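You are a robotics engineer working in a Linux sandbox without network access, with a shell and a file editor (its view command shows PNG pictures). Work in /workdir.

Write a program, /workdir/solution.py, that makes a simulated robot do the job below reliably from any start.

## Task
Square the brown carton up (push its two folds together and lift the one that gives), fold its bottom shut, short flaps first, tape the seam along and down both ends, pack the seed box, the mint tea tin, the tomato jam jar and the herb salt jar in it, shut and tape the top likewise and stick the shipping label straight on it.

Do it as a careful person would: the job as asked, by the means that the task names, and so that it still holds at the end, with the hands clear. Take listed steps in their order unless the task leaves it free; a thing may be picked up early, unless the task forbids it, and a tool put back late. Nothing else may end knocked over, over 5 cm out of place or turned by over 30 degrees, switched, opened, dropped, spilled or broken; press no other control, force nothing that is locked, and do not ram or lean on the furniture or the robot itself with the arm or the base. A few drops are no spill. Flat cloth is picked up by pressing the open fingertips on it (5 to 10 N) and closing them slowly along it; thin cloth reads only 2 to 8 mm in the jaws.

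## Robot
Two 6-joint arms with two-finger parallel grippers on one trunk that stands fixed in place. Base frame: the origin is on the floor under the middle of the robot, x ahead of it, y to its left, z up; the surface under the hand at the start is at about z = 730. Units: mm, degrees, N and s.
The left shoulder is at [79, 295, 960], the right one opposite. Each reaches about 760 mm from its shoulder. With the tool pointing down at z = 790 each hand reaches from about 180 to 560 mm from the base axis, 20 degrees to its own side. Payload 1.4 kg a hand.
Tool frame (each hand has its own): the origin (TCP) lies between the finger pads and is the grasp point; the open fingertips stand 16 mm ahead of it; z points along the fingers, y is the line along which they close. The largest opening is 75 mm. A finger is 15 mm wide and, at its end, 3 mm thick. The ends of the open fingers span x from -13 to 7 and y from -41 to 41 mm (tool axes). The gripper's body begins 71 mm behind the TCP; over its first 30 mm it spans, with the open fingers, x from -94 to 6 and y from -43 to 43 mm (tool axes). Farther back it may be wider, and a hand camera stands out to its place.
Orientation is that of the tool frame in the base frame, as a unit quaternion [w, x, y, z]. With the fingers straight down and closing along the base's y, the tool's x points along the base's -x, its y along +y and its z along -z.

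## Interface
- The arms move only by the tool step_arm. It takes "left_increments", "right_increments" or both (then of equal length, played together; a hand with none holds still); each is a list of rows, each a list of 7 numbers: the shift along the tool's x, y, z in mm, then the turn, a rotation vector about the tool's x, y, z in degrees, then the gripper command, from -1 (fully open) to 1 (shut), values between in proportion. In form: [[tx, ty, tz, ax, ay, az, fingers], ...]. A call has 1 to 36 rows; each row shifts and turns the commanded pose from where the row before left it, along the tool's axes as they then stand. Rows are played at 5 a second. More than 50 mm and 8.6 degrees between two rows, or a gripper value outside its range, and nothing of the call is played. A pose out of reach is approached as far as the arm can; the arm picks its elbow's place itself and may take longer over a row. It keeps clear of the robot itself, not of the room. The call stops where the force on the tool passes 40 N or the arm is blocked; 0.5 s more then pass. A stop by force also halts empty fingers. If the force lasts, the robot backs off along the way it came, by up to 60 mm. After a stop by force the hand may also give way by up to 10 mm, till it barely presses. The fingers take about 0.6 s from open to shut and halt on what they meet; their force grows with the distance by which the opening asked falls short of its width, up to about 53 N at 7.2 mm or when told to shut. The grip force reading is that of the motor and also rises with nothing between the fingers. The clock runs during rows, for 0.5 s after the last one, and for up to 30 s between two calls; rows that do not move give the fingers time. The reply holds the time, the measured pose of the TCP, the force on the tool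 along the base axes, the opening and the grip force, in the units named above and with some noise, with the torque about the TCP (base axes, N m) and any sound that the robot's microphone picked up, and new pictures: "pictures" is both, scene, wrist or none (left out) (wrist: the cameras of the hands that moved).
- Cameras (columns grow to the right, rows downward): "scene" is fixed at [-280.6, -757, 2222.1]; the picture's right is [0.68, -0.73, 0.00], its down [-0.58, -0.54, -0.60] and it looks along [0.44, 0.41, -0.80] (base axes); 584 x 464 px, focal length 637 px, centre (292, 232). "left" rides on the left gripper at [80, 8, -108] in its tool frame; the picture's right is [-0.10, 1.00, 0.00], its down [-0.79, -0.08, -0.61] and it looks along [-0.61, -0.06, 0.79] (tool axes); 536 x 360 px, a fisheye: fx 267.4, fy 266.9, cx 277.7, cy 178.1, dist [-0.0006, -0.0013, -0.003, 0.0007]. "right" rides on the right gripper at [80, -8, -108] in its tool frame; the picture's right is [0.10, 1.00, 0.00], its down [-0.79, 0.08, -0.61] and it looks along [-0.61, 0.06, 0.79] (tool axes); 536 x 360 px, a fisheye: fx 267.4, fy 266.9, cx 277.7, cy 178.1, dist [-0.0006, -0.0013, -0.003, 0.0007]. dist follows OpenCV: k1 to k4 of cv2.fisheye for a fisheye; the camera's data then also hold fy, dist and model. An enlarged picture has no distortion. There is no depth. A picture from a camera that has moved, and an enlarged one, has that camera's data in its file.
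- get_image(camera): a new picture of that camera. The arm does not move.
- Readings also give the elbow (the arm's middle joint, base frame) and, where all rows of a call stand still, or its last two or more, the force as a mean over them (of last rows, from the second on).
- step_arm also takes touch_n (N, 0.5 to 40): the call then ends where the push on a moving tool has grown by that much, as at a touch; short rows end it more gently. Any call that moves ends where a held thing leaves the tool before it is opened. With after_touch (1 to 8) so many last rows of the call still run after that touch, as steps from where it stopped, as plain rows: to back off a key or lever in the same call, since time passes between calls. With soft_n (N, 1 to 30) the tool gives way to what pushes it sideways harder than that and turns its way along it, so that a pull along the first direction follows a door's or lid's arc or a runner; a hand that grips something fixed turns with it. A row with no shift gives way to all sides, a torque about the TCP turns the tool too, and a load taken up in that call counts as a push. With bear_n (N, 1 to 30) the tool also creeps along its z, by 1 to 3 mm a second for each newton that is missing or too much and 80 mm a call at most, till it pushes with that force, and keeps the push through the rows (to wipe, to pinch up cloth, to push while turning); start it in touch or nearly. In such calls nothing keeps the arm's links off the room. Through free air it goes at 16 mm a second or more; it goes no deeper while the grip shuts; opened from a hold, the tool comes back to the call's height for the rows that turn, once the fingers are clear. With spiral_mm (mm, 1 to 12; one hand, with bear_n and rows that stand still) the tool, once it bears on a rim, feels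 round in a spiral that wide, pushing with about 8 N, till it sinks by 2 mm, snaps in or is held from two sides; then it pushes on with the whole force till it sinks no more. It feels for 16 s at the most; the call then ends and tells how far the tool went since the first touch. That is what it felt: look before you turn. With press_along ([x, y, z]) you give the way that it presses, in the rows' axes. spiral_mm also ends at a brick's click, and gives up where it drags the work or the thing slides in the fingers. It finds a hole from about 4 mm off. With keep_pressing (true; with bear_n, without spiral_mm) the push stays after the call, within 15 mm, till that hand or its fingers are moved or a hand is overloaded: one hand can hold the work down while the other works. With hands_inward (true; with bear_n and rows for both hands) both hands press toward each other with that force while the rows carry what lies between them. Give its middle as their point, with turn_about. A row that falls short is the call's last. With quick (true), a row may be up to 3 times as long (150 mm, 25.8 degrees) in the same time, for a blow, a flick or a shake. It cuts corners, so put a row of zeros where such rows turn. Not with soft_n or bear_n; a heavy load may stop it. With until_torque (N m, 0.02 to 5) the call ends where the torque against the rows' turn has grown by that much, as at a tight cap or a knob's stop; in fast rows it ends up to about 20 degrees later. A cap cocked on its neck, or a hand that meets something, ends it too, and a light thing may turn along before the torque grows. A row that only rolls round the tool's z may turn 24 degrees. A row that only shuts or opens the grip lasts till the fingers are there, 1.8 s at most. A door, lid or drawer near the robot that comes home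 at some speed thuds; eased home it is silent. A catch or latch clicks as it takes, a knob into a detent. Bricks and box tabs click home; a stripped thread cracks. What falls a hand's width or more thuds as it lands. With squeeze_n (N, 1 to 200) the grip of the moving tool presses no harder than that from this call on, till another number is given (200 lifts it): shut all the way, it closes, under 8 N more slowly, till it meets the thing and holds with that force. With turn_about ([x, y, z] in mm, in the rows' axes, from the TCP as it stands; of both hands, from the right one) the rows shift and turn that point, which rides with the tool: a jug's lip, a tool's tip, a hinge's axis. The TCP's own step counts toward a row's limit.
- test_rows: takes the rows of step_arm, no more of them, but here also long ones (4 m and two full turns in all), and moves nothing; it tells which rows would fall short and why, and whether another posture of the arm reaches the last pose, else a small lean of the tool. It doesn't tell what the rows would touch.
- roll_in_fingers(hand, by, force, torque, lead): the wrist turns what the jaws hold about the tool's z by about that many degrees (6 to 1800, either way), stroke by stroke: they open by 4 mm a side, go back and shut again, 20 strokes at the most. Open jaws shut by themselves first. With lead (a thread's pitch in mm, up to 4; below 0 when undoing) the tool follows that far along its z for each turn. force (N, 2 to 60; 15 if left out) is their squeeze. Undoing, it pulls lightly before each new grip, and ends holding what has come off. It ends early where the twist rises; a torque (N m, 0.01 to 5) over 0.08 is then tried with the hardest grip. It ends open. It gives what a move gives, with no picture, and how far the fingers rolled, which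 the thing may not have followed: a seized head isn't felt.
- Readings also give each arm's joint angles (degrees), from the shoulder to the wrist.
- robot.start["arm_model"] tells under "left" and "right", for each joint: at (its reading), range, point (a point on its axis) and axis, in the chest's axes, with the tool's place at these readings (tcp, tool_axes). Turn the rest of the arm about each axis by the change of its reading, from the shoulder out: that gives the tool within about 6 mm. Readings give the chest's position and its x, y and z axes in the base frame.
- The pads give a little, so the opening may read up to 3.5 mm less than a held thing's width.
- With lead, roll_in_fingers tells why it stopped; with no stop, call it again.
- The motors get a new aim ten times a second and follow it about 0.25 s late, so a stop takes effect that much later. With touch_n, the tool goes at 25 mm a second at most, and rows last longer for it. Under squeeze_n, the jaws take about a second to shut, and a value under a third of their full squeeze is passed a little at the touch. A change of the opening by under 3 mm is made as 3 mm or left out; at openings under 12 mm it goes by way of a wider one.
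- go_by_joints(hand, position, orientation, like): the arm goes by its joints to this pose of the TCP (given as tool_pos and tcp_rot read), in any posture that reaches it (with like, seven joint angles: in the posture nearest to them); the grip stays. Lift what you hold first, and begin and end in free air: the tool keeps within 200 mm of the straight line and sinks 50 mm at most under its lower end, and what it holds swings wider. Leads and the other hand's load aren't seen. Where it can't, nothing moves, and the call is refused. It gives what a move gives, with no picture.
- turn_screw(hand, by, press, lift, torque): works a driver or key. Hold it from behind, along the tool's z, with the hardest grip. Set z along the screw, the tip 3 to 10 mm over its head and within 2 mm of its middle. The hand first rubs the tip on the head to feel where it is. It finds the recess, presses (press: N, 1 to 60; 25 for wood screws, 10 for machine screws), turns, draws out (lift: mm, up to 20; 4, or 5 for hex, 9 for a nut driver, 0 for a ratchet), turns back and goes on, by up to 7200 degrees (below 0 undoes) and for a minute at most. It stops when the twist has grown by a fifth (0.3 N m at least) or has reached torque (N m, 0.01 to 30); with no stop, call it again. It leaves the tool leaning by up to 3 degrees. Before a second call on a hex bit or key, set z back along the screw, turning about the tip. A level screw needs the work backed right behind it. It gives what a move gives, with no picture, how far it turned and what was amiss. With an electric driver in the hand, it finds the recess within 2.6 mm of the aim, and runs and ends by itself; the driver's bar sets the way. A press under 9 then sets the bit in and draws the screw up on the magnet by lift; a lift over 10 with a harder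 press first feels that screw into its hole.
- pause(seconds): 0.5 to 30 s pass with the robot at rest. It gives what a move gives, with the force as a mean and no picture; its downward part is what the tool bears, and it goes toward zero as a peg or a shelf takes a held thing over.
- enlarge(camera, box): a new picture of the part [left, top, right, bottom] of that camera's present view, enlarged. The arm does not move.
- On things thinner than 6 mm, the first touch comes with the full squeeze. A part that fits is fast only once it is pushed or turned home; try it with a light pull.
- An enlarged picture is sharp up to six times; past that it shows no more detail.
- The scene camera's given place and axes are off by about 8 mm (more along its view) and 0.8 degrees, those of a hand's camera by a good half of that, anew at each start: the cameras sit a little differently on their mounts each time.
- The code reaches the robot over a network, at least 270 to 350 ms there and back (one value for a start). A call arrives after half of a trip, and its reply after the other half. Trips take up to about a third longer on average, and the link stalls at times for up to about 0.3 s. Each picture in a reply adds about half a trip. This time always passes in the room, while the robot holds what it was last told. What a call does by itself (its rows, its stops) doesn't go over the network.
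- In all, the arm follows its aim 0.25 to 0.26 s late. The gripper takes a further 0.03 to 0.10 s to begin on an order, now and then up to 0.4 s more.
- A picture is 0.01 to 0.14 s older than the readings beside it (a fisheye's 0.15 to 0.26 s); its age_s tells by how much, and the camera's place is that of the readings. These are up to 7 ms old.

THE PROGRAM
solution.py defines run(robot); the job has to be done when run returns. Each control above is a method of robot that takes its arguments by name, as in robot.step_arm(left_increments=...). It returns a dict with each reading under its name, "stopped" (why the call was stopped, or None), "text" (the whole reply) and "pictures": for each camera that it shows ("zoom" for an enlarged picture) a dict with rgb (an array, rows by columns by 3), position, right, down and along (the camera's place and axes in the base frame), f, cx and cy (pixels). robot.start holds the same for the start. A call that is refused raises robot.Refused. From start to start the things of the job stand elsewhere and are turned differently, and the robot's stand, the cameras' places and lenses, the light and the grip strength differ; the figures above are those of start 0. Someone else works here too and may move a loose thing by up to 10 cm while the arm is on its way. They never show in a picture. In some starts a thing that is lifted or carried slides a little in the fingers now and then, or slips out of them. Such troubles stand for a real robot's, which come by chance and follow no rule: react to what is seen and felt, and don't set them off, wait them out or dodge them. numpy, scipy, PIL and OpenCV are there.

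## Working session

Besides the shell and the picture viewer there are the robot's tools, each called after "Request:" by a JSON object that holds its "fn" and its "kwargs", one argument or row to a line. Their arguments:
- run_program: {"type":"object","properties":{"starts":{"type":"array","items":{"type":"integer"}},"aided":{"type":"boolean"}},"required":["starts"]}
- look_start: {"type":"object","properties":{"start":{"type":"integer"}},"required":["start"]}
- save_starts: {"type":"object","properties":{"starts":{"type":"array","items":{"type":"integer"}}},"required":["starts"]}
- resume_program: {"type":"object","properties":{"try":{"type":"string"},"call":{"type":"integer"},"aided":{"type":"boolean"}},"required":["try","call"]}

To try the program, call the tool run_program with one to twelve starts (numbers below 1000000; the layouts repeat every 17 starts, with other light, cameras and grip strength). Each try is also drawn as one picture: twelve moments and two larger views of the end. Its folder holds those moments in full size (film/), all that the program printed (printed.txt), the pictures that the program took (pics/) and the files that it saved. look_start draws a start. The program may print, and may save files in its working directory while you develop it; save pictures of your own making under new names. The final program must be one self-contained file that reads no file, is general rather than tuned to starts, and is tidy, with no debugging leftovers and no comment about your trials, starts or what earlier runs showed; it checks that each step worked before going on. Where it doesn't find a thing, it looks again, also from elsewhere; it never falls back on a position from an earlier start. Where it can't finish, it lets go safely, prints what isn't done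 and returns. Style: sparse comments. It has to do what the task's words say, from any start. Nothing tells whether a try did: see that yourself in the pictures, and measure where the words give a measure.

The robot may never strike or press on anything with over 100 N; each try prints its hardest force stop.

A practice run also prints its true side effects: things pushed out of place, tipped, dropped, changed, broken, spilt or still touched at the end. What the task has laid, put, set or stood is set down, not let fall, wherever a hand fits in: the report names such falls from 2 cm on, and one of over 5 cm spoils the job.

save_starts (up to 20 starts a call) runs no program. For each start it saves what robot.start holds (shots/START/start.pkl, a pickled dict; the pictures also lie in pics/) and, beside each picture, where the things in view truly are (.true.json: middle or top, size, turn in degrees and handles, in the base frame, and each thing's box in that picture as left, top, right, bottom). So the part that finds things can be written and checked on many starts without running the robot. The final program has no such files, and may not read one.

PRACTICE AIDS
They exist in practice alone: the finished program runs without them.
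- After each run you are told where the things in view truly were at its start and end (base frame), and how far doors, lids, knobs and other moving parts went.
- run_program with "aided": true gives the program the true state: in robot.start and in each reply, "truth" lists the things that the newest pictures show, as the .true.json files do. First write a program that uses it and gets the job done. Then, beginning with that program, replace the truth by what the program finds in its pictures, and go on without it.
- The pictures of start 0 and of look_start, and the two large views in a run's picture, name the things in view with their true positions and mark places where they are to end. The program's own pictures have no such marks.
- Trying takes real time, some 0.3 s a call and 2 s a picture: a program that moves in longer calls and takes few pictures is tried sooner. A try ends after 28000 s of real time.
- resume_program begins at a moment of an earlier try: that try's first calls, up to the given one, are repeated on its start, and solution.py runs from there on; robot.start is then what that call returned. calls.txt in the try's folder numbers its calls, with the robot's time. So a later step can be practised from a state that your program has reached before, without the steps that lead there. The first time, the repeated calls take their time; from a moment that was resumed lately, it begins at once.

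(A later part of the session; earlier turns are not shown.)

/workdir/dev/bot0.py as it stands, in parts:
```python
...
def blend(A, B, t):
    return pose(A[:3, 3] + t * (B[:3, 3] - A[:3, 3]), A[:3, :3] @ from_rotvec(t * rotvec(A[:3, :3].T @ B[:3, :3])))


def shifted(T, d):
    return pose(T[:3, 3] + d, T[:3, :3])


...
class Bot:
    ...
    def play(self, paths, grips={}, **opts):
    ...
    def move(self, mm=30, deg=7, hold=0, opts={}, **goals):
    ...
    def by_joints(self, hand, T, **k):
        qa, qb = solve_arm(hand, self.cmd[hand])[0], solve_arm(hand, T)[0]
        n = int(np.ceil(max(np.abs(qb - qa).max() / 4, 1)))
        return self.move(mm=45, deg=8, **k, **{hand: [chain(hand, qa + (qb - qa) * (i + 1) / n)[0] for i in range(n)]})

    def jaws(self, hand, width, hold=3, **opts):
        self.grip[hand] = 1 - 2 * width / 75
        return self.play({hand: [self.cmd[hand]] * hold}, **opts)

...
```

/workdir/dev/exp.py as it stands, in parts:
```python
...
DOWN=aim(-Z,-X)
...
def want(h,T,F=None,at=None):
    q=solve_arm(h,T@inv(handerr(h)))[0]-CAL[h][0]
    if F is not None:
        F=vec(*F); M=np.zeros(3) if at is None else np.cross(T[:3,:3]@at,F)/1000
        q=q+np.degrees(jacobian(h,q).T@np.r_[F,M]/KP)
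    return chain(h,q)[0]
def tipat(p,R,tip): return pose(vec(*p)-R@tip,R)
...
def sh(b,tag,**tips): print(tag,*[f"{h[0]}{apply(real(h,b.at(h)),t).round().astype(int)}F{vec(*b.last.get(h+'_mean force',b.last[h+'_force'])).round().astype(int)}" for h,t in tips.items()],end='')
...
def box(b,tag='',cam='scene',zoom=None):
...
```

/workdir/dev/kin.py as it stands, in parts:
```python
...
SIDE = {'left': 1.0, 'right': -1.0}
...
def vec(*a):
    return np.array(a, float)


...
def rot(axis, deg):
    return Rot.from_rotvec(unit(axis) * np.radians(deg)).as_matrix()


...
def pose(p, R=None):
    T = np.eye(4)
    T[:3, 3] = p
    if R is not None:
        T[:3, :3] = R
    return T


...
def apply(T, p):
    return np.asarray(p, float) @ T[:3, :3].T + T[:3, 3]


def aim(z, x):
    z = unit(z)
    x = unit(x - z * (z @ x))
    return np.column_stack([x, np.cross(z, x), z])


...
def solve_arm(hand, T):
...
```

```bash
cd /workdir; cat dev/kin.py dev/bot0.py dev/cam0.py dev/exp.py dev/mk.sh dev/dry.py
```

```text
import numpy as np, cv2
from scipy.spatial.transform import Rotation as Rot

X, Y, Z = np.eye(3)
SIDE = {'left': 1.0, 'right': -1.0}
Q_LOW = np.array([-148.0, -88.0, 2.0, -88.0, 2.0, -118.0])
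Q_HIGH = np.array([173.0, 118.0, 175.0, 88.0, 178.0, 118.0])


def vec(*a):
    return np.array(a, float)


def unit(v):
    v = np.asarray(v, float)
    return v / np.linalg.norm(v)


def rot(axis, deg):
    return Rot.from_rotvec(unit(axis) * np.radians(deg)).as_matrix()


def rotvec(R):
    return np.degrees(Rot.from_matrix(R).as_rotvec())


def from_rotvec(v):
    return Rot.from_rotvec(np.radians(v)).as_matrix()


def pose(p, R=None):
    T = np.eye(4)
    T[:3, 3] = p
    if R is not None:
        T[:3, :3] = R
    return T


def inv(T):
    return pose(-T[:3, :3].T @ T[:3, 3], T[:3, :3].T)


def apply(T, p):
    return np.asarray(p, float) @ T[:3, :3].T + T[:3, 3]


def aim(z, x):
    z = unit(z)
    x = unit(x - z * (z @ x))
    return np.column_stack([x, np.cross(z, x), z])


def chain(hand, q):
    s = SIDE[hand]
    points = [(60, 300 * s, 919), (80, 300 * s, 960), (80, 300 * s, 1224), (325, 300 * s, 1284), (399, 300 * s, 1284), (434, 300 * s, 1284)]
    axes = [-s * Z, Y, Y, Y, s * Z, -s * X]
    T, out = np.eye(4), []
    for p, a, d in zip(points, axes, np.asarray(q) - vec(0, 0, 90, 0, 90, 0)):
        out.append((apply(T, p), T[:3, :3] @ a))
        R = rot(a, d)
        T = T @ pose(vec(*p) - R @ p, R)
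    return T @ pose((565.3, 300 * s, 1240), aim(X, -Z)), out


def solve_arm(hand, T):
    s = SIDE[hand]
    x, z = T[:3, 0], T[:3, 2]
    w = T[:3, 3] - 166.3 * z - 44 * x - vec(60, 300 * s, 960)
    az = np.arctan2(w[1], w[0])
    out, n = vec(np.cos(az), np.sin(az), 0), vec(-np.sin(az), np.cos(az), 0)
    pitch = np.arctan2(-z[2], z @ out)
    if pitch < -np.pi * 0.75:
        pitch += 2 * np.pi
    d = out * np.cos(pitch) - Z * np.sin(pitch)
    up = np.cross(d, n)
    yaw = np.degrees(np.arcsin(np.clip(z @ n, -1, 1)))
    roll = np.degrees(np.arctan2(np.cross(-up, x) @ z, -up @ x))
    r, h = (w - 74 * d) @ out - 20, (w - 74 * d)[2]
    reach = np.hypot(r, h)
    bend = np.arccos(np.clip((reach ** 2 - 264 ** 2 - 252.24 ** 2) / (2 * 264 * 252.24), -1, 1))
    q2 = np.degrees(np.arctan2(r, h) - np.arctan2(252.24 * np.sin(bend), 264 + 252.24 * np.cos(bend)))
    q3 = np.degrees(bend) + 13.76
    q = vec(-s * np.degrees(az), q2, q3, np.degrees(pitch) - q2 - q3 + 90, 90 + s * yaw, -s * roll)
    return q, min((q - Q_LOW).min(), (Q_HIGH - q).min(), (516 - reach) / 2)


def jacobian(hand, q):
    T, joints = chain(hand, q)
    return np.array([[*np.cross(a, T[:3, 3] - p) / 1000, *a] for p, a in joints]).T


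def read_pose(r, hand):
    w, x, y, z = r[hand + '_tcp_rot']
    return pose(r[hand + '_tool_pos'], Rot.from_quat([x, y, z, w]).as_matrix())


def blend(A, B, t):
    return pose(A[:3, 3] + t * (B[:3, 3] - A[:3, 3]), A[:3, :3] @ from_rotvec(t * rotvec(A[:3, :3].T @ B[:3, :3])))


def shifted(T, d):
    return pose(T[:3, 3] + d, T[:3, :3])


def gap(A, B):
    return np.linalg.norm(A[:3, 3] - B[:3, 3]), np.linalg.norm(rotvec(A[:3, :3].T @ B[:3, :3]))


def cam_mount(hand):
    s = SIDE[hand]
    along, right = unit((-0.61, -0.06 * s, 0.79)), vec(-0.1 * s, 1, 0)
    return pose((80, 8 * s, -108), aim(along, right))


class Bot:
    def __init__(self, robot):
        self.robot, self.last = robot, robot.start
        self.cmd = {h: read_pose(robot.start, h) for h in SIDE}
        self.grip = {h: -1.0 if robot.start[h + '_width'] > 70 else 1.0 for h in SIDE}

    def at(self, hand):
        return read_pose(self.last, hand)

    def play(self, paths, grips={}, **opts):
        n = max(len(p) for p in paths.values())
        for h, p in paths.items():
            m = min((solve_arm(h, T) for T in p), key=lambda v: v[1])
            if m[1] < 0:
                print('IK!', h, m)
        for k in range(0, n, 36):
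            rows = {}
            for h, path in paths.items():
                path = (path + [path[-1]] * (n - len(path)))[k:k + 36]
                rows[h + '_increments'] = []
                for i, T in enumerate(path):
                    if h in grips:
                        self.grip[h] = grips[h][min(k + i, len(grips[h]) - 1)]
                    D = inv(self.cmd[h]) @ T
                    rows[h + '_increments'].append([*map(float, D[:3, 3]), *map(float, rotvec(D[:3, :3])), float(self.grip[h])])
                    self.cmd[h] = T
            self.last = self.robot.step_arm(**rows, **opts)
            for l in self.last['text'].split('\n'):
                if 'out of reach' in l: print('REACH',l[:4],l[-75:])
            if self.last['stopped']:
                print('STOP', self.last['stopped'])
                for h in paths:
                    self.cmd[h] = self.at(h)
                return False
        return True

    def move(self, mm=30, deg=7, hold=0, opts={}, **goals):
        goals = {h: g if isinstance(g, list) else [g] for h, g in goals.items()}
        paths, now = {h: [] for h in goals}, dict(self.cmd)
        for k in range(max(len(g) for g in goals.values())):
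            to = {h: g[min(k, len(g) - 1)] for h, g in goals.items()}
            n = max(int(np.ceil(max(gap(now[h], T)[0] / mm, gap(now[h], T)[1] / deg, 0.01))) for h, T in to.items())
            for h, T in to.items():
                paths[h] += [blend(now[h], T, (i + 1) / n) for i in range(n)]
                now[h] = T
        return self.play({h: p + [p[-1]] * hold for h, p in paths.items()}, **opts)

    def by_joints(self, hand, T, **k):
        qa, qb = solve_arm(hand, self.cmd[hand])[0], solve_arm(hand, T)[0]
        n = int(np.ceil(max(np.abs(qb - qa).max() / 4, 1)))
        return self.move(mm=45, deg=8, **k, **{hand: [chain(hand, qa + (qb - qa) * (i + 1) / n)[0] for i in range(n)]})

    def jaws(self, hand, width, hold=3, **opts):
        self.grip[hand] = 1 - 2 * width / 75
        return self.play({hand: [self.cmd[hand]] * hold}, **opts)

    def touch(self, hand, d, reach=30, force=6, step=3):
        d = unit(d)
        self.move(hold=2, **{hand: self.cmd[hand]})
        f0 = vec(*self.last[hand + '_mean force'])
        for k in range(int(reach / step)):
            self.move(hold=2, **{hand: shifted(self.cmd[hand], d * step)})
            f = -(vec(*self.last[hand + '_mean force']) - f0) @ d
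            if f > force:
                return shifted(self.at(hand), -d * f / 9)

    def show(self, tag=''):
        r = self.last
        print(tag, r['clock'], *[f"| {h[0]} {np.round(r[h + '_tool_pos'], 1)} e{np.round(self.at(h)[:3, 3] - self.cmd[h][:3, 3], 1)} F{r[h + '_force']} w{r[h + '_width']}" for h in SIDE])


def look_pose(hand, target, dist, az, el, lean=20):
    """Tool pose whose camera sees target from dist, looking along azimuth az and el degrees down."""
    d = rot(Z, az) @ rot(Y, el) @ X
    best = None
    for spin in range(-180, 180, 10):
        R = rot(d, spin) @ aim(d, rot(Z, az) @ Y)
        C = pose(target - d * dist, R @ rot(X, -lean))
        T = C @ inv(cam_mount(hand))
        m = min(solve_arm(hand, T)[1], 12) - abs(spin) * 0.01
        if T[2, 3] > 760 and (best is None or m > best[0]):
            best = m, T
    return best


class View:
    def __init__(self, pic, T=None):
        self.rgb = pic['rgb']
        self.T = pose(pic['position'], aim(np.asarray(pic['along']), np.asarray(pic['right']))) if T is None else T
        self.f, self.c = vec(pic['f'], pic.get('fy', pic['f'])), vec(pic['cx'], pic['cy'])
        self.k = np.asarray(pic['dist']) if pic.get('model') == 'fisheye' else None

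    def project(self, P):
        q = apply(inv(self.T), P)
        if self.k is None:
            return q[..., :2] / np.maximum(q[..., 2:], 1e-3) * self.f + self.c - 0.5
        r = np.maximum(np.linalg.norm(q[..., :2], axis=-1, keepdims=True), 1e-9)
        t = np.minimum(np.arctan2(r, q[..., 2:]), 1.5)
        return q[..., :2] / r * t * np.polyval([*self.k[::-1], 1], t * t) * self.f + self.c - 0.5

    def rays(self, uv):
        m = (np.asarray(uv, float) + 0.5 - self.c) / self.f
        if self.k is None:
            d = np.concatenate([m, np.ones_like(m[..., :1])], -1)
        else:
            r = t = np.maximum(np.linalg.norm(m, axis=-1, keepdims=True), 1e-9)
            for _ in range(4):
                t = r / np.polyval([*self.k[::-1], 1], t * t)
            d = np.concatenate([m / r * np.sin(t), np.cos(t)], -1)
        return d @ self.T[:3, :3].T / np.linalg.norm(d, axis=-1, keepdims=True)

    def on_plane(self, uv, z):
        d = self.rays(uv)
        return self.T[:3, 3] + d * (z - self.T[2, 3]) / d[..., 2:]

    def warp(self, F, xs, ys, img=None):
        gx, gy = np.meshgrid(xs, ys)
        uv = self.project(apply(F, np.stack([gx, gy, 0 * gx], -1))).astype(np.float32)
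        return cv2.remap(self.rgb if img is None else img, uv[..., 0], uv[..., 1], cv2.INTER_LINEAR)

import pickle
np.set_printoptions(precision=1,suppress=True,linewidth=150)
DOWN=aim(-Z,-X)
def truth(b,cam='scene',tag='',zoom=None):
    r=b.robot.get_image(camera=cam) if zoom is None else b.robot.enlarge(camera=cam,box=zoom)
    T={t['name'].replace('brown carton','c').replace(' flap','').replace(' ','_'):t for t in r['truth']}
    b.T=getattr(b,'T',{}); b.T.update(T)
    s=''
    for n,t in T.items():
        if n=='c' or 'gun' in n or 'label' in n and 'ship' in n and getattr(b,'lab',0): s+=f" {n}:{t['centre']},y{t['yaw']},t{t['tilt']}"
        elif 'now' in t: s+=f" {n[2]}{n.split('_')[2][0]}={t['now']:.0f}"
    print(tag,s)
    return r
class Log:
    def __init__(s,robot): s.r=robot; s.start=robot.start; s.Refused=robot.Refused; s.L=[]; s.b=None
    def __getattr__(s,n):
        def f(**k):
            r=getattr(s.r,n)(**k); s.L.append((n,{**{h:T.copy() for h,T in s.b.cmd.items()},'grip':dict(s.b.grip)},r)); return r
        return f
def run(robot):
    g=Log(robot); b=g.b=Bot(g)
    if robot.start['clock']>0:
        e=min((l for l in pickle.load(open(f'/workdir/runs/{FROM}/log.pkl','rb'))[1] if 'clock' in l[2]),key=lambda l:abs(l[2]['clock']-robot.start['clock']))
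        b.cmd={h:e[1][h] for h in SIDE}; b.grip=e[1].get('grip',b.grip); print('resumed',e[2]['clock'],robot.start['clock'])
    try: main(b)
    finally: pickle.dump((robot.start,g.L),open('log.pkl','wb'))
CAL={'right':([-0.18,1.44,-1.44,1.17,0.18,1.07],[8.88,6.78,-7.73],[0.15,-0.74,2.37],[7,4.3,-6.1]),'left':([0.7,0.72,-0.06,-1.73,1.27,0.66],[4.19,0.9,-3.98],[-0.52,-0.35,-1.87],[4.3,2.5,0.4])}
KP=vec(250,400,250,20,15,9)
def handerr(h): return pose(CAL[h][1],from_rotvec(CAL[h][2]))@pose(-vec(*CAL[h][3]))
def real(h,T): return chain(h,solve_arm(h,T)[0]+CAL[h][0])[0]@handerr(h)
def want(h,T,F=None,at=None):
    q=solve_arm(h,T@inv(handerr(h)))[0]-CAL[h][0]
    if F is not None:
        F=vec(*F); M=np.zeros(3) if at is None else np.cross(T[:3,:3]@at,F)/1000
        q=q+np.degrees(jacobian(h,q).T@np.r_[F,M]/KP)
    return chain(h,q)[0]
def tipat(p,R,tip): return pose(vec(*p)-R@tip,R)
def st(b,tag='',**tips):
    print(tag,b.last['clock'],*[f"{h[0]} {apply(real(h,b.at(h)),t)} F{vec(*b.last.get(h+'_mean force',b.last[h+'_force']))} w{b.last[h+'_width']}" for h,t in tips.items()])
def cframe(b):
    c=b.T['c']; return pose((*c['centre'][:2],730),rot(Z,c['yaw']+90))
def look(b,tag='',cam='scene'):
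    r=b.robot.get_image(camera=cam); T={t['name'].replace('brown carton','c').replace(' flap','').replace(' ','_'):t for t in r['truth']}; b.T={**getattr(b,'T',{}),**T}
    s=''
    for n in ('c_left_wall','c_right_wall'):
        if n in T:
            t=T[n]; b.w=t['now']; s+=f" {n[2]}w={t['now']:.0f} {vec(*t['centre']).astype(int)} ax{np.round(t['axis'],2).tolist()}"; break
    for n,t in sorted(T.items()):
        if 'now' in t and 'wall' not in n and abs(t['now'])>1.5: s+=f" {n[2]}{n.split('_')[2][0]}={t['now']:.0f}"
    print(tag,s); return r
def sh(b,tag,**tips): print(tag,*[f"{h[0]}{apply(real(h,b.at(h)),t).round().astype(int)}F{vec(*b.last.get(h+'_mean force',b.last[h+'_force'])).round().astype(int)}" for h,t in tips.items()],end='')
def tr(b,tag='',cam='scene',box=None):
    r=b.robot.get_image(camera=cam) if box is None else b.robot.enlarge(camera=cam,box=box)
    for t in r['truth']:
        if 'gun' in t['name'] or t['name']=='brown carton': print(' ',t['name'][:3],vec(*t['centre']).astype(int),int(t['yaw']),t['tilt'],end='')
        elif 'tape' in t['name']: print(t,end='')
    print()
    return r
def extra(b):
    for l in b.last['text'].split('\n'):
        if not l.startswith(('left','right','chest','clock')): print(' TXT',l[:150],end='')

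def box(b,tag='',cam='scene',zoom=None):
    r=b.robot.get_image(camera=cam) if zoom is None else b.robot.enlarge(camera=cam,box=zoom)
    T={t['name'].replace('brown carton','c').replace(' flap','').replace(' ','_'):t for t in r['truth']}; b.T={**getattr(b,'T',{}),**T}
    s=''
    for n,sg in (('c_back_wall',0),('c_right_wall',0),('c_left_wall',0)):
        if n in T: t=T[n]; s+=f" {n[2]}w={t['now']:.0f} {vec(*t['centre']).astype(int)} ax{np.round(t['axis'],2).tolist()}"; break
    if 'c' in T: s+=f" c{vec(*T['c']['centre']).astype(int)}y{T['c']['yaw']:.0f}"
    for n,t in sorted(T.items()):
        if 'now' in t and 'wall' not in n and abs(t['now'])>1.5: s+=f" {n[2]}{n.split('_')[2][0]}={t['now']:.0f}"
    print(tag,s); return r
cd /workdir; cat dev/kin.py dev/bot0.py dev/cam0.py dev/exp.py /tmp/t.py > solution.py; python3 -c "import ast;ast.parse(open('solution.py').read())"
# dry run of solution.py experiment: python3 dev/dry.py [run call]
import sys,pickle,os,numpy as np
ns={}; exec(open('/workdir/solution.py').read(),ns)
class Fake:
    Refused=Exception
    def __init__(s,start,truth,cmd): s.start=start; s.truth=truth; s.T=cmd; s.n=0
    def rep(s):
        r=dict(s.start); r['truth']=s.truth; r['stopped']=None; r['text']=''
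        for h,T in s.T.items():
            x,y,z,w=ns['Rot'].from_matrix(T[:3,:3]).as_quat(); r[h+'_tcp_rot']=[w,x,y,z]; r[h+'_tool_pos']=T[:3,3]; r[h+'_mean force']=[0,0,0]
        return r
    def step_arm(s,**k):
        for h in ('left','right'):
            for row in k.get(h+'_increments',[]): s.T[h]=s.T[h]@ns['pose'](row[:3],ns['from_rotvec'](row[3:6]))
        return s.rep()
    def __getattr__(s,n): return lambda **k: s.rep()
if len(sys.argv)>1:
    d=sys.argv[1]; t=[float(l.split()[1]) for l in open(f'/workdir/runs/{d}/calls.txt') if l.split()[0]==sys.argv[2]][0]
    st,L=pickle.load(open(f'/workdir/runs/{d}/log.pkl','rb'))
    e=min((l for l in L if 'clock' in l[2]),key=lambda l:abs(l[2]['clock']-t)); truth={x['name']:x for r in [st]+[l[2] for l in L] for x in r.get('truth',[])}
    f=Fake(e[2],list(truth.values()),{h:e[1][h].copy() for h in('left','right')})
else:
    st=pickle.load(open('/workdir/runs/008_start4/log.pkl','rb'))[0]; f=Fake(st,st.get('truth',[]),{h:ns['read_pose'](st,h) for h in('left','right')})
os.chdir('/tmp'); import io,contextlib
o=io.StringIO()
try:
    with contextlib.redirect_stdout(o): ns['run'](f)
finally:
    L=[l[l.index('IK!'):] for l in o.getvalue().split('\n') if 'IK!' in l]; print('\n'.join(L[:8]),'| IK problems:',len(L))
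```

```bash
cd /workdir; cat /tmp/t.py; echo ------; awk '/^def main|^FROM/{p=1} p' runs/035_start4/solution.py; echo -----;  awk '/^FROM/{p=1} p' runs/033_start4/solution.py; ls runs/035_start4 runs/035_start4/pics
```

```text
def main(b):
    b.grip['right']=b.grip['left']=1
    def cp(tag):
        r=b.robot.get_image(camera='scene'); c=[t for t in r['truth'] if t['name']=='brown carton']; print(' c',c and (c[0]['centre'][:2],c[0]['yaw']))
    tl=vec(4,-3,16)
    Lp=lambda z,F=None: want('left',tipat((410,-60,z),rot(X,-15)@rot(Y,-10)@DOWN,tl),F,tl)
    b.move(left=Lp(800))
    for name,R,tip in (('end',DOWN,vec(0,0,16)),('flat',rot(Y,-30)@DOWN,vec(7,0,16)),('side',rot(X,30)@DOWN,vec(0,3,16))):
        P=lambda x,y,z,F=None: want('right',tipat((x,y,z),R,tip),F,tip)
        for pin in (0,1):
            b.move(right=P(410,-240,760),left=Lp(760))
            b.move(right=P(410,-240,742),left=Lp(738 if pin else 760),mm=6)
            b.move(right=P(410,-240,742,(0,0,-12)),left=Lp(738,(0,0,-25)) if pin else Lp(760),mm=6,hold=3);sh(b,name+str(pin),right=tip)
            d=(lambda k:(410+k,-240)) if name=='side' else (lambda k:(410,-240+k))
            for k in ((40,0) if not pin else (25,50)):
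                b.move(right=P(*d(k),742,(0,0,-12)),mm=4,hold=2);sh(b,'',right=tip)
                if k==40: cp('')
            if pin: cp('')
            b.move(right=shifted(b.at('right'),vec(0,0,25)),left=Lp(760))
------
FROM='033_start4'
def main(b):
    C=pose((415,-159,907.5)); tip=vec(7,0,16)
    def P(h,a,r=60,t=None,up=0):
        s=SIDE[h]; A=np.radians(a); t=np.interp(a,[0,90,135],[35,30,20]) if t is None else t
        p=vec(10,s*117,up)+r*vec(0,-s*np.sin(A),np.cos(A))+2*vec(0,s*np.cos(A),np.sin(A))
        R=rot(X,-s*t)@rot(Y,-9)@aim(-Z,s*Y)
        return want(h,tipat(apply(C,p),R,tip))
    def go(*A,hold=2,**k): b.move(mm=10,deg=5,hold=hold,**{h:[P(h,a,**k) for a in A] for h in SIDE})
    b.grip['left']=1
    b.move(left=shifted(b.cmd['left'],vec(-20,60,20)))
    b.by_joints('left',P('left',-25,up=50));b.by_joints('right',P('right',-25,up=50))
    go(-25);go(0,20,45,70,90);sh(b,90,left=tip,right=tip);box(b)
    go(70,45,20,0,hold=0);go(0,up=60,hold=0);box(b,'rel')
    c=b.T['c']; C=pose((*c['centre'][:2],911),rot(Z,c['yaw']+90))@pose((81.75,0,0))
    def Q(h,a,r=60,up=0):
        s=SIDE[h]; A=np.radians(a)
        p=vec(-s*81.75,s*5,up)+r*vec(s*np.sin(A),0,np.cos(A))+2*vec(-s*np.cos(A),0,np.sin(A))
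        R=rot(X,-45)@rot(Y,-5)@aim(-Z,rot(Z,12)@X) if s>0 else rot(X,25)@rot(Y,-15)@DOWN
        return want(h,tipat(apply(C,p),C[:3,:3]@R,tip))
    def go2(*A,hold=2,**k): b.move(mm=10,deg=5,hold=hold,**{h:[Q(h,a,**k) for a in A] for h in SIDE})
    b.by_joints('left',Q('left',-20,up=45));b.by_joints('right',Q('right',-20,up=45))
    go2(-20)
    for a in ((0,15),(30,),(50,),(70,),(90,)): go2(*a);sh(b,a,left=tip,right=tip);box(b)
    go2(70,45,20,0);box(b,'rel')
-----
FROM='019_start4'
def main(b):
    psi=np.radians(60); z=vec(np.cos(psi),-np.sin(psi),0); R0=aim(z,np.cross(Z,z)); y0=-165.5
    def T(th,xp,t=None,back=0,up=0):
        t=np.clip(th,28,80) if t is None else t
        H=vec(xp,y0+25,730+up)+rot(Y,th)@(-181,0,165.25)
        return want('left',pose(H+rot(Y,t)@(vec(-66,0,0)-z*back),rot(Y,t)@R0))
    A=lambda back,up=0: want('left',pose(vec(291,y0+25,895+up)-rot(Y,28)@z*back,rot(Y,28)@R0))
    b.grip['left']=-1
    b.move(right=want('right',pose((330,-420,960),DOWN)),left=shifted(b.cmd['left'],vec(-40,60,80)))
    b.by_joints('left',A(70,80))
    b.move(left=[A(70),A(0)],mm=15,hold=3)
    b.play({'left':[blend(A(0),T(0,538.5),k/4) for k in (0,1,2,3,4,4,4)]},grips={'left':[-.6,-.2,.2,.6,1]});
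    b.move(left=[T(10,538),T(20,535),T(30,525,up=8),T(40,490,45,up=15),T(50,440,60,up=18),T(60,390,72,up=22),T(70,347,80,up=25)],mm=20,hold=3);sh(b,70,left=vec(0,0,0));box(b)
    b.move(left=[T(70,347,80),T(80,347),T(90,347)],mm=10,hold=2);sh(b,90,left=vec(0,0,0));box(b)
    b.jaws('left',50,hold=4)
    b.move(left=T(90,347,back=60,up=20),mm=15,hold=2);box(b)
runs/035_start4:
calls.txt
film
film.png
log.pkl
pics
printed.txt
solution.py

runs/035_start4/pics:
093_scene.json
093_scene.png
096_scene.json
096_scene.png
102_scene.json
102_scene.png
104_scene.json
104_scene.png
106_scene.json
106_scene.png
108_scene.json
108_scene.png
110_scene.json
110_scene.png
112_scene.json
112_scene.png
```

View /workdir/start0/pics/000_scene.png

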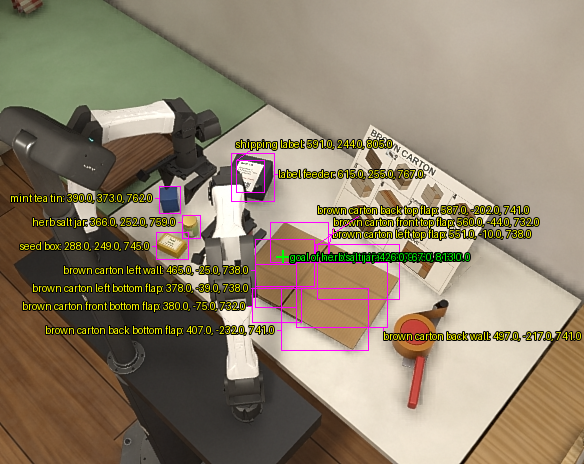

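View /workdir/runs/035_start4/film.png

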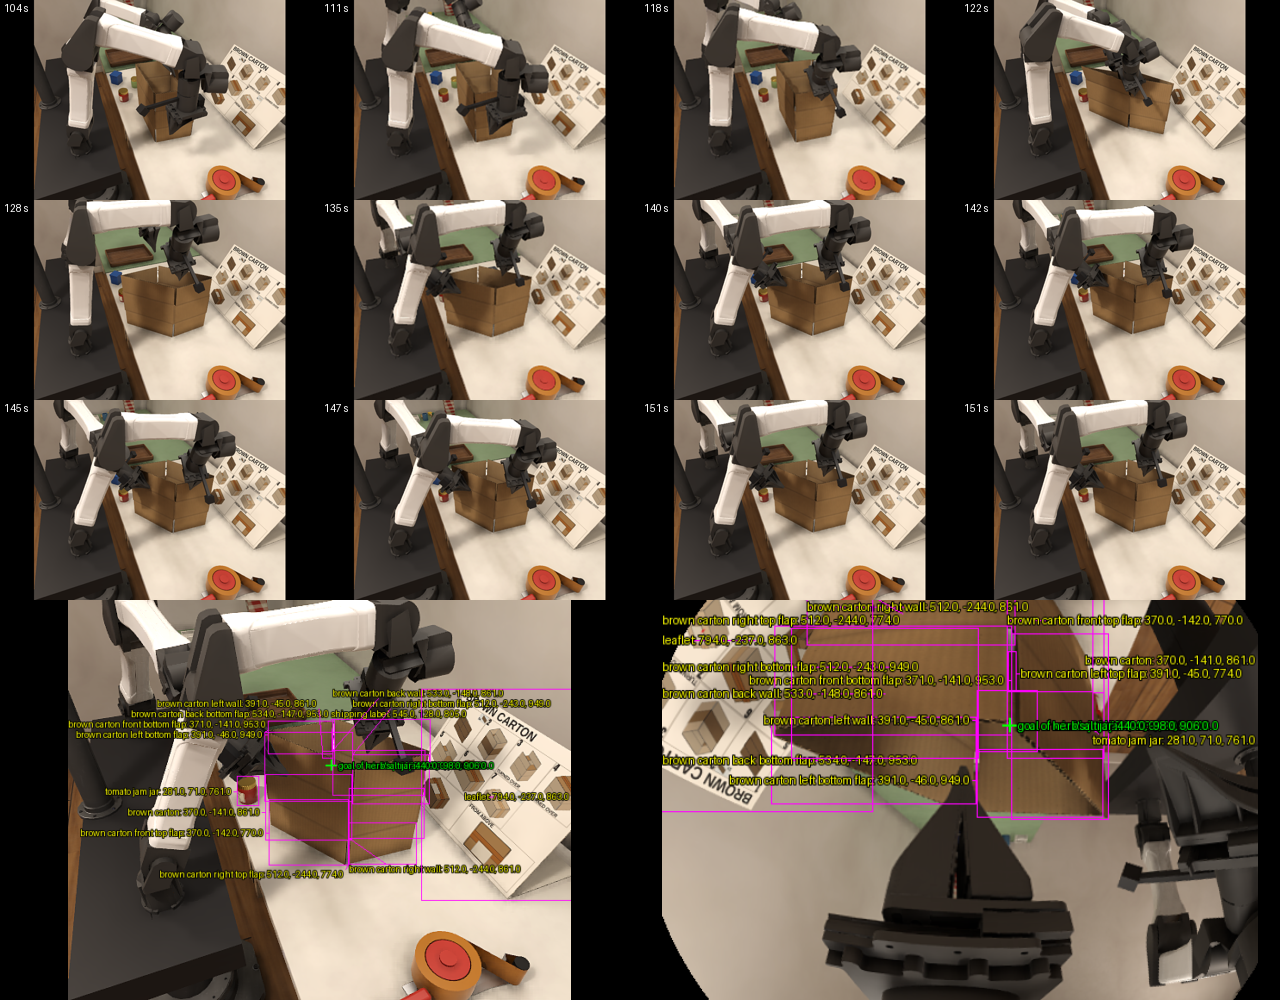

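```bash
cd /workdir; cat runs/035_start4/printed.txt; echo; cat runs/034_start4/printed.txt; cat runs/033_start4/printed.txt; tail -12 runs/033_start4/calls.txt; tail -5 runs/019_start4/calls.txt
```

```text
resumed 106.4 106.4
90 l[423 -99 917]F[-3  7 10] r[ 438 -221  915]F[ 1 -6  8]  bw=165 [ 484 -206  861] ax[0.0, 0.0, 1.0] c[ 355 -109  861]y-53 bb=-10 bt=-2 fb=-14 ft=-4 lb=14 rb=10
rel  bw=132 [ 496 -170  861] ax[0.0, 0.0, 1.0] c[ 334 -184  861]y-44
IK! right (array([ 22.8,  57.1,  15.2, 102.5,  61.4, -22.6]), np.float64(-14.470043246876983))
REACH righ (row 4: the arm would meet the other arm; short by 10.0 mm and 3.0 degrees)
IK! right (array([ 22.8,  56.9,  17.3, 100.6,  61.4, -22.6]), np.float64(-12.58598485881214))
IK! right (array([ 21.1,  59.2,  15.2, 101.3,  61.3, -24.6]), np.float64(-13.250323526472556))
(0, 15) l[ 339 -170  965]F[ 1 -4  0] r[ 462 -248 1019]F[-4  1 -2]  bw=129 [ 502 -164  861] ax[0.0, 0.0, 1.0] c[ 340 -177  861]y-48
IK! right (array([ 20.7,  50.6,  32.6,  92.6,  61.3, -25. ]), np.float64(-4.626432148332555))
(30,) l[ 350 -159  960]F[ 1 -4  1] r[ 460 -261 1010]F[1 0 1]  bw=126 [ 512 -159  861] ax[0.0, 0.0, 1.0] c[ 349 -165  861]y-52
(50,) l[ 360 -147  947]F[ 1 -4  0] r[ 464 -274  993]F[0 0 1]  bw=125 [ 521 -154  861] ax[0.0, 0.0, 1.0] c[ 358 -152  861]y-56
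(70,) l[ 369 -139  930]F[ 1 -3  0] r[ 470 -281  975]F[0 0 1]  bw=125 [ 530 -149  861] ax[0.0, 0.0, 1.0] c[ 367 -144  861]y-58
(90,) l[ 371 -136  913]F[0 0 1] r[ 479 -280  955]F[0 0 1]  bw=125 [ 533 -148  861] ax[0.0, 0.0, 1.0] c[ 370 -141  861]y-58
IK! right (array([ 21.9,  59.8,  15.2, 100.3,  61.4, -23.7]), np.float64(-12.250046574159825))
rel  bw=125 [ 533 -148  861] ax[0.0, 0.0, 1.0] c[ 370 -141  861]y-58

resumed 106.4 106.4
45 l[415 -69 950]F[-3  9  2] r[ 416 -244  950]F[ 2 -6  4]  bw=99 [ 510 -156  861] ax[0.0, 0.0, 1.0] c[ 347 -162  861]y-79 bb=-5 fb=-5 lb=40 rb=41
rel  bw=98 [ 510 -153  861] ax[0.0, 0.0, 1.0] c[ 347 -165  861]y-78 lb=18 rb=19
90 l[427 -93 921]F[ 1  7 14] r[ 416 -222  920]F[-3 -7 28]  bw=93 [ 515 -138  861] ax[0.0, 0.0, 1.0] c[ 353 -163  861]y-78 fb=-4 lb=79 rb=68
rel  bw=93 [ 511 -139  861] ax[0.0, 0.0, 1.0] c[ 350 -164  861]y-78 lb=42 rb=36
STOP stopped in row 11 (right hand): the force on the tool passed its limit at 43 N (the readings are from after the stop); the commanded pose is now the measured one
110 l[429 -97 904]F[2 6 5] r[ 439 -225  921]F[-2 -5 38]  bw=92 [ 530 -130  861] ax[-0.02, 0.0, 1.0] c[ 369 -160  859]y-77 fb=-8 lb=98 rb=70
rel  bw=90 [ 511 -131  861] ax[0.0, 0.0, 1.0] c[ 350 -162  861]y-79 lb=59 rb=50
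STOP stopped in row 7 (right hand): the force on the tool passed its limit at 55 N (the readings are from after the stop); the commanded pose is now the measured one
135 l[422 -93 909]F[ 4 -1  3] r[ 430 -237  922]F[-3 -2 17]  bw=92 [ 532 -134  861] ax[-0.02, -0.01, 1.0] c[ 370 -158  857]y-79 fb=-5 lb=92 rb=63
STOP stopped in row 5 (right hand): the force on the tool passed its limit at 48 N (the readings are from after the stop); the commanded pose is now the measured one
rel  bw=92 [ 532 -134  861] ax[-0.02, -0.01, 1.0] c[ 370 -158  857]y-79 fb=-5 lb=94 rb=62
resumed 78.8 78.8
70 l[ 430 -139 1045]F[-4  3 -3]  bw=91 [ 452 -164  922] ax[-0.3, -0.02, 0.95] c[ 296 -160  873]y-90 bb=-5
90 l[ 498 -143  984]F[-5  4  5]  bw=98 [ 502 -168  861] ax[0.01, 0.0, 1.0] c[ 339 -149  863]y-89 bb=10 bt=6
  bw=98 [ 496 -169  861] ax[0.0, 0.0, 1.0] c[ 334 -149  861]y-90
51 78.8 s step_arm
52 80.4 s step_arm
53 86.0 s step_arm
54 89.7 s step_arm
55 92.1 s step_arm
56 97.4 s step_arm
57 97.7 s get_image
58 101.7 s step_arm
59 102.0 s get_image
60 104.2 s step_arm
61 106.4 s step_arm
62 106.7 s get_image
48 73.5 s get_image
49 76.3 s step_arm
50 76.8 s get_image
51 78.8 s step_arm
52 79.1 s get_image
```

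```bash
cd /workdir; cat >> dev/exp.py <<'EOF'
def frame(b,z):
    c=b.T['c']; R=rot(Z,c['yaw']+90)
    m=(vec(*c['centre'])+b.T['c_back_wall']['centre'])/2
    return pose((m[0],m[1],z),R)
EOF
cat > /tmp/t.py <<'EOF'
FROM='019_start4'
def main(b):
    psi=np.radians(60); z=vec(np.cos(psi),-np.sin(psi),0); R0=aim(z,np.cross(Z,z)); y0=-165.5
    def T(th,xp,t=None,back=0,up=0):
        t=np.clip(th,28,80) if t is None else t
        H=vec(xp,y0+25,730+up)+rot(Y,th)@(-181,0,165.25)
        return want('left',pose(H+rot(Y,t)@(vec(-66,0,0)-z*back),rot(Y,t)@R0))
    A=lambda back,up=0: want('left',pose(vec(291,y0+25,895+up)-rot(Y,28)@z*back,rot(Y,28)@R0))
    b.grip['left']=-1
    b.move(right=want('right',pose((330,-420,960),DOWN)),left=shifted(b.cmd['left'],vec(-40,60,80)))
    b.by_joints('left',A(70,80))
    b.move(left=[A(70),A(0)],mm=15,hold=3)
    b.play({'left':[blend(A(0),T(0,538.5),k/4) for k in (0,1,2,3,4,4,4)]},grips={'left':[-.6,-.2,.2,.6,1]});
    b.move(left=[T(10,538),T(20,535),T(30,525,up=8),T(40,490,45,up=15),T(50,440,60,up=18),T(60,390,72,up=22),T(70,347,80,up=25)],mm=20,hold=1)
    b.move(left=[T(72,347,80,up=6)],mm=8,hold=2);sh(b,72,left=vec(0,0,0));box(b)
    b.jaws('left',24,hold=4)
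    b.move(left=[T(80,347,up=3),T(90,347,up=3)],mm=10,hold=1)
    b.jaws('left',45,hold=3)
    b.move(left=T(90,347,back=60,up=20),mm=15,hold=0);box(b)
    C=frame(b,907.5); print(C[:3,3])
    def P(h,a,r=62,up=0):
        s=SIDE[h]; A=np.radians(a); t=np.interp(a,[0,60,90,135],[48,45,40,32])
        n=vec(0,s*np.cos(A),np.sin(A))
        R=rot(X,-s*t)@rot(Z,-s*0)@rot(Y,0)@aim(-Z,s*Y)
        if h=='right': R=rot(Y,-8)@R
        tip=min((vec(-8,0,16),vec(7,0,16)),key=lambda v:(R@v)@n)
        p=vec(5,s*115,up)+r*vec(0,-s*np.sin(A),np.cos(A))+3.5*n
        return want(h,tipat(apply(C,p),C[:3,:3]@R,tip))
    def go(*A,hold=2,**k): b.move(mm=10,deg=5,hold=hold,**{h:[P(h,a,**k) for a in A] for h in SIDE})
    b.grip['left']=b.grip['right']=1-2*40/75
    tip=vec(0,0,16)
    b.move(left=shifted(b.cmd['left'],vec(-20,60,20)))
    b.by_joints('left',P('left',-25,up=40));b.by_joints('right',P('right',-25,up=40))
    go(-20)
    for a in ((0,15,30),(45,60),(75,90)): go(*a);sh(b,a[-1],left=tip,right=tip);box(b)
    go(70,45,20,0,hold=0);box(b,'rel')
EOF
sh dev/mk.sh; python3 dev/dry.py 019_start4 51
```

```text
IK! right (array([ -19.1,   20.2,   79.5,   92.1,   43.5, -121.8]), np.float64(-4.131892495508822))
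IK! right (array([ -18.9,   20. ,   82. ,   89.7,   43.4, -121.6]), np.float64(-3.5793508798080893))
IK! right (array([ -17.2,   18.8,   89.4,   81.6,   43.1, -119.2]), np.float64(-1.2240355795009492)) | IK problems: 3
```

```bash
cd /workdir; cat > /tmp/s.py <<'EOF'
exec(open('dev/kin.py').read())
np.set_printoptions(precision=0,suppress=True,linewidth=150)
def P(C,h,a,dl,t0,r=62):
    s=SIDE[h]; A=np.radians(a); t=t0+np.interp(a,[0,60,90,135],[0,-3,-8,-16])
    n=vec(0,s*np.cos(A),np.sin(A))
    R=rot(n,dl)@rot(X,-s*t)@aim(-Z,s*Y)
    tip=min((vec(-8,0,16),vec(7,0,16)),key=lambda v:(R@v)@n)
    p=vec(5,s*115,0)+r*vec(0,-s*np.sin(A),np.cos(A))+3.5*n
    R=C[:3,:3]@R
    return pose(apply(C,p)-R@tip,R)
for c in ((415,-165,0),(415,-165,-15),(415,-100,0),(450,-100,0),(380,-235,0),(380,-235,-15)):
  C=pose((c[0],c[1],907.5),rot(Z,c[2])); print(c)
  for h in SIDE:
    for t0 in (48,40):
      print(h,t0,[ (dl,[int(solve_arm(h,P(C,h,a,dl,t0))[1]) for a in (-20,45,90,130)]) for dl in (-20,-10,0,10)])
EOF
python3 /tmp/s.py
```

```text
(415, -165, 0)
left 48 [(-20, [63, 34, 2, -12]), (-10, [55, 30, 12, 5]), (0, [46, 27, 21, 20]), (10, [28, 24, 28, 33])]
left 40 [(-20, [63, 28, -5, -21]), (-10, [50, 23, 1, -6]), (0, [34, 19, 7, 7]), (10, [17, 15, 12, 19])]
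right 48 [(-20, [-36, 8, 43, 49]), (-10, [-19, 9, 34, 40]), (0, [-5, 9, 23, 30]), (10, [4, 9, 13, 16])]
right 40 [(-20, [-32, 7, 38, 52]), (-10, [-15, 9, 31, 43]), (0, [0, 12, 24, 31]), (10, [11, 14, 16, 18])]
(415, -165, -15)
left 48 [(-20, [49, 10, -20, -35]), (-10, [31, 6, -8, -15]), (0, [9, 2, 1, 2]), (10, [-12, -1, 11, 20])]
left 40 [(-20, [45, 8, -23, -39]), (-10, [24, 2, -14, -22]), (0, [3, -2, -7, -5]), (10, [-17, -7, 0, 9])]
right 48 [(-20, [-13, 28, 55, 43]), (-10, [0, 28, 48, 52]), (0, [13, 28, 39, 44]), (10, [24, 29, 29, 30])]
right 40 [(-20, [-12, 22, 48, 49]), (-10, [1, 24, 42, 53]), (0, [15, 27, 36, 41]), (10, [29, 29, 29, 28])]
(415, -100, 0)
left 48 [(-20, [57, 46, 18, 4]), (-10, [50, 44, 28, 22]), (0, [40, 41, 38, 38]), (10, [23, 38, 46, 53])]
left 40 [(-20, [62, 41, 12, -7]), (-10, [48, 38, 19, 12]), (0, [33, 34, 26, 27]), (10, [15, 29, 31, 40])]
right 48 [(-20, [-25, 20, 51, 52]), (-10, [-9, 20, 42, 52]), (0, [6, 21, 32, 38]), (10, [20, 21, 21, 22])]
right 40 [(-20, [-23, 15, 44, 57]), (-10, [-6, 18, 37, 48]), (0, [9, 20, 30, 35]), (10, [24, 23, 22, 21])]
(450, -100, 0)
left 48 [(-20, [55, 34, 3, -10]), (-10, [49, 30, 14, 7]), (0, [35, 27, 24, 24]), (10, [15, 24, 32, 40])]
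left 40 [(-20, [60, 31, -1, -17]), (-10, [44, 25, 6, -1]), (0, [27, 20, 13, 13]), (10, [7, 16, 18, 27])]
right 48 [(-20, [-42, 15, 49, 59]), (-10, [-15, 16, 39, 50]), (0, [3, 17, 28, 33]), (10, [21, 18, 16, 16])]
right 40 [(-20, [-40, 10, 41, 58]), (-10, [-12, 13, 34, 45]), (0, [5, 17, 26, 31]), (10, [23, 20, 17, 16])]
(380, -235, 0)
left 48 [(-20, [71, 25, -5, -19]), (-10, [60, 22, 3, -4]), (0, [45, 19, 10, 9]), (10, [29, 17, 16, 19])]
left 40 [(-20, [60, 19, -15, -31]), (-10, [46, 14, -9, -17]), (0, [31, 10, -4, -5]), (10, [15, 7, 0, 3])]
right 48 [(-20, [-39, -1, 33, 34]), (-10, [-26, -1, 24, 24]), (0, [-15, -1, 13, 16]), (10, [-14, -7, 1, 8])]
right 40 [(-20, [-33, 0, 32, 39]), (-10, [-20, 2, 25, 30]), (0, [-9, 4, 18, 22]), (10, [-5, -1, 8, 14])]
(380, -235, -15)
left 48 [(-20, [51, 5, -27, -42]), (-10, [31, 1, -16, -24]), (0, [11, -2, -6, -6]), (10, [-8, -5, 2, 9])]
left 40 [(-20, [41, 1, -32, -49]), (-10, [22, -3, -24, -33]), (0, [2, -9, -17, -17]), (10, [-17, -13, -11, -3])]
right 48 [(-20, [-22, 14, 46, 37]), (-10, [-11, 14, 38, 43]), (0, [-1, 14, 28, 33]), (10, [0, 11, 18, 23])]
right 40 [(-20, [-18, 12, 42, 41]), (-10, [-7, 14, 36, 47]), (0, [3, 16, 29, 37]), (10, [9, 16, 22, 25])]
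```

```bash
cd /workdir; python3 - <<'EOF'
s=open('/tmp/t.py').read()
s=s.replace("""        R=rot(X,-s*t)@rot(Z,-s*0)@rot(Y,0)@aim(-Z,s*Y)
        if h=='right': R=rot(Y,-8)@R
""","""        R=rot(n,4)@rot(X,-s*t)@aim(-Z,s*Y)
""").replace("[48,45,40,32]","[46,44,40,34]").replace("vec(5,s*115,up)","vec(0,s*115,up)")
open('/tmp/t.py','w').write(s)
EOF
sh dev/mk.sh
```

```text
(no output)
```

Request:
{"fn": "resume_program", "kwargs": {
  "try": "runs/019_start4",
  "call": 51,
  "aided": true
}}

```text
start 4: the program ran to its end; ended at 131 s after 24 calls; force stops 0; side effects: parcel back bottom is still touched; parcel left bottom is still touched; picture: runs/037_start4/film.png
truly, at the start (base frame, mm): brown carton middle [410.0, -137.0, 732.0], turned -90.0 degrees; seed box middle [415.0, 60.0, 745.0], turned -82.0 degrees; brown carton inside top [365.0, -137.0, 813.0], turned -90.0 degrees; mint tea tin middle [280.0, 249.0, 762.0], turned 134.0 degrees; tomato jam jar middle [281.0, 71.0, 761.0], turned -89.0 degrees; herb salt jar middle [371.0, 170.0, 759.0], turned 123.0 degrees; shipping label middle [545.0, 128.0, 805.0], turned -90.0 degrees; brown carton left bottom flap middle [323.0, -102.0, 738.0], turned to 0.0 degrees (shut 90.0, open 0.0); brown carton front bottom flap middle [319.0, -137.0, 732.0], turned to 0.0 degrees (shut 90.0, open 0.0); brown carton left wall middle [410.0, -102.0, 738.0], turned to 2.0 degrees (shut 90.0, open 0.0); brown carton back bottom flap middle [319.0, -297.0, 741.0], turned to 0.0 degrees (shut 90.0, open 0.0); brown carton left top flap middle [497.0, -102.0, 738.0], turned to 0.0 degrees (shut 90.0, open 0.0); brown carton back wall middle [410.0, -297.0, 741.0], turned to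 178.0 degrees (shut 90.0, open 0.0); brown carton front top flap middle [501.0, -137.0, 732.0], turned to 0.0 degrees (shut 90.0, open 0.0); brown carton right bottom flap middle [323.0, -332.0, 735.0], turned to -0.0 degrees (shut 90.0, open 0.0); brown carton right wall middle [410.0, -332.0, 735.0], turned to 2.0 degrees (shut 90.0, open 0.0)
truly, at the end (base frame, mm): brown carton middle [296.0, -137.0, 863.0], turned -55.0 degrees; seed box middle [415.0, 60.0, 745.0], turned -82.0 degrees; brown carton inside top [357.0, -97.0, 922.0], turned -55.0 degrees; mint tea tin middle [280.0, 249.0, 762.0], turned 134.0 degrees; tomato jam jar middle [281.0, 71.0, 761.0], turned -89.0 degrees; shipping label middle [545.0, 128.0, 805.0], turned -90.0 degrees; brown carton back bottom flap middle [444.0, -97.0, 981.0], turned to -10.0 degrees (shut 90.0, open 0.0); brown carton left bottom flap middle [296.0, -31.0, 967.0], turned to 3.3 degrees (shut 90.0, open 0.0); brown carton right bottom flap middle [428.0, -220.0, 959.0], turned to 1.5 degrees (shut 90.0, open 0.0); brown carton back wall middle [451.0, -89.0, 891.0], turned to 107.5 degrees (shut 90.0, open 0.0); brown carton left wall middle [307.0, -17.0, 881.0], turned to 72.5 degrees (shut 90.0, open 0.0); brown carton right wall middle [440.0, -209.0, 873.0], turned to 72.5 degrees (shut 90.0, open 0.0); brown carton front bottom flap middle [283.0, -149.0, 953.0], turned to -1.5 degrees (shut 90.0, open 0.0); brown carton back top flap middle [462.0, -78.0, 801.0], turned to 1.5 degrees (shut 90.0, open 0.0); brown carton left top flap middle [319.0, -5.0, 795.0], turned to 0.0 degrees (shut 90.0, open 0.0); brown carton right top flap middle [452.0, -198.0, 787.0], turned to -1.4 degrees (shut 90.0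, open 0.0)
truly, parts that move: brown carton left bottom flap turns from 90 (shut) to 0 (open) degrees: 0 at the start, 0 to 9.6 on the way, 3.3 at the end; brown carton front bottom flap turns from 90 (shut) to 0 (open) degrees: 0 at the start, -7.1 to 0 on the way, -1.5 at the end; brown carton left wall turns from 90 (shut) to 0 (open) degrees: 2 at the start, 2 to 89.9 on the way, 72.5 at the end; brown carton back bottom flap turns from 90 (shut) to 0 (open) degrees: 0 at the start, -17.2 to 0 on the way, -10 at the end; brown carton left top flap turns from 90 (shut) to 0 (open) degrees: 0 at the start, 0 to 0 on the way, 0 at the end; brown carton back wall turns from 90 (shut) to 0 (open) degrees: 178 at the start, 90.1 to 178 on the way, 107.5 at the end; brown carton front top flap turns from 90 (shut) to 0 (open) degrees: 0 at the start, 0 to 0 on the way, 0 at the end; brown carton right bottom flap turns from 90 (shut) to 0 (open) degrees: -0 at the start, -0 to 12.1 on the way, 1.5 at the end
resumed 78.8 78.8
72 l[ 436 -140 1024]F[0 0 1]  bw=94 [ 455 -165  901] ax[-0.26, -0.01, 0.96] c[ 297 -153  858]y-90 bb=-4
  bw=95 [ 490 -164  861] ax[0.0, 0.0, 1.0] c[ 327 -151  861]y-89 bb=-4
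[ 408.5 -157.5  907.5]
IK! right (array([ -16.7,   21.1,   77.2,   93.2,   45.8, -116.3]), np.float64(-5.230356863861189))
REACH righ joint 4 at its end (1 is at the shoulder); short by 5.0 mm and 2.0 degrees)
IK! right (array([ -16.5,   20.8,   79.7,   90.8,   45.8, -116.2]), np.float64(-2.8487053803190463))
30 l[404 -60 956]F[-3  4 -1] r[ 395 -284  930]F[ 0 -2  1]  bw=115 [ 463 -179  861] ax[0.0, 0.0, 1.0] c[ 301 -161  861]y-72 bb=-4 lb=5 rb=5
60 l[401 -96 946]F[-5  5  0] r[ 401 -251  914]F[ 1 -3  3]  bw=140 [ 445 -175  861] ax[0.0, 0.0, 1.0] c[ 285 -149  861]y-50 bb=-6 fb=-2 lb=5 rb=9
90 l[ 408 -113  926]F[1 4 9] r[ 405 -235  897]F[-1 -8 26]  bw=148 [ 452 -170  861] ax[0.0, 0.0, 1.0] c[ 294 -133  861]y-46 bb=-12 bt=5 fb=-7 lb=10 rb=12 rt=-3
rel  bw=108 [451 -89 891] ax[-0.13, -0.13, 0.98] c[ 297 -137  863]y-55 bb=-10 lb=3
```

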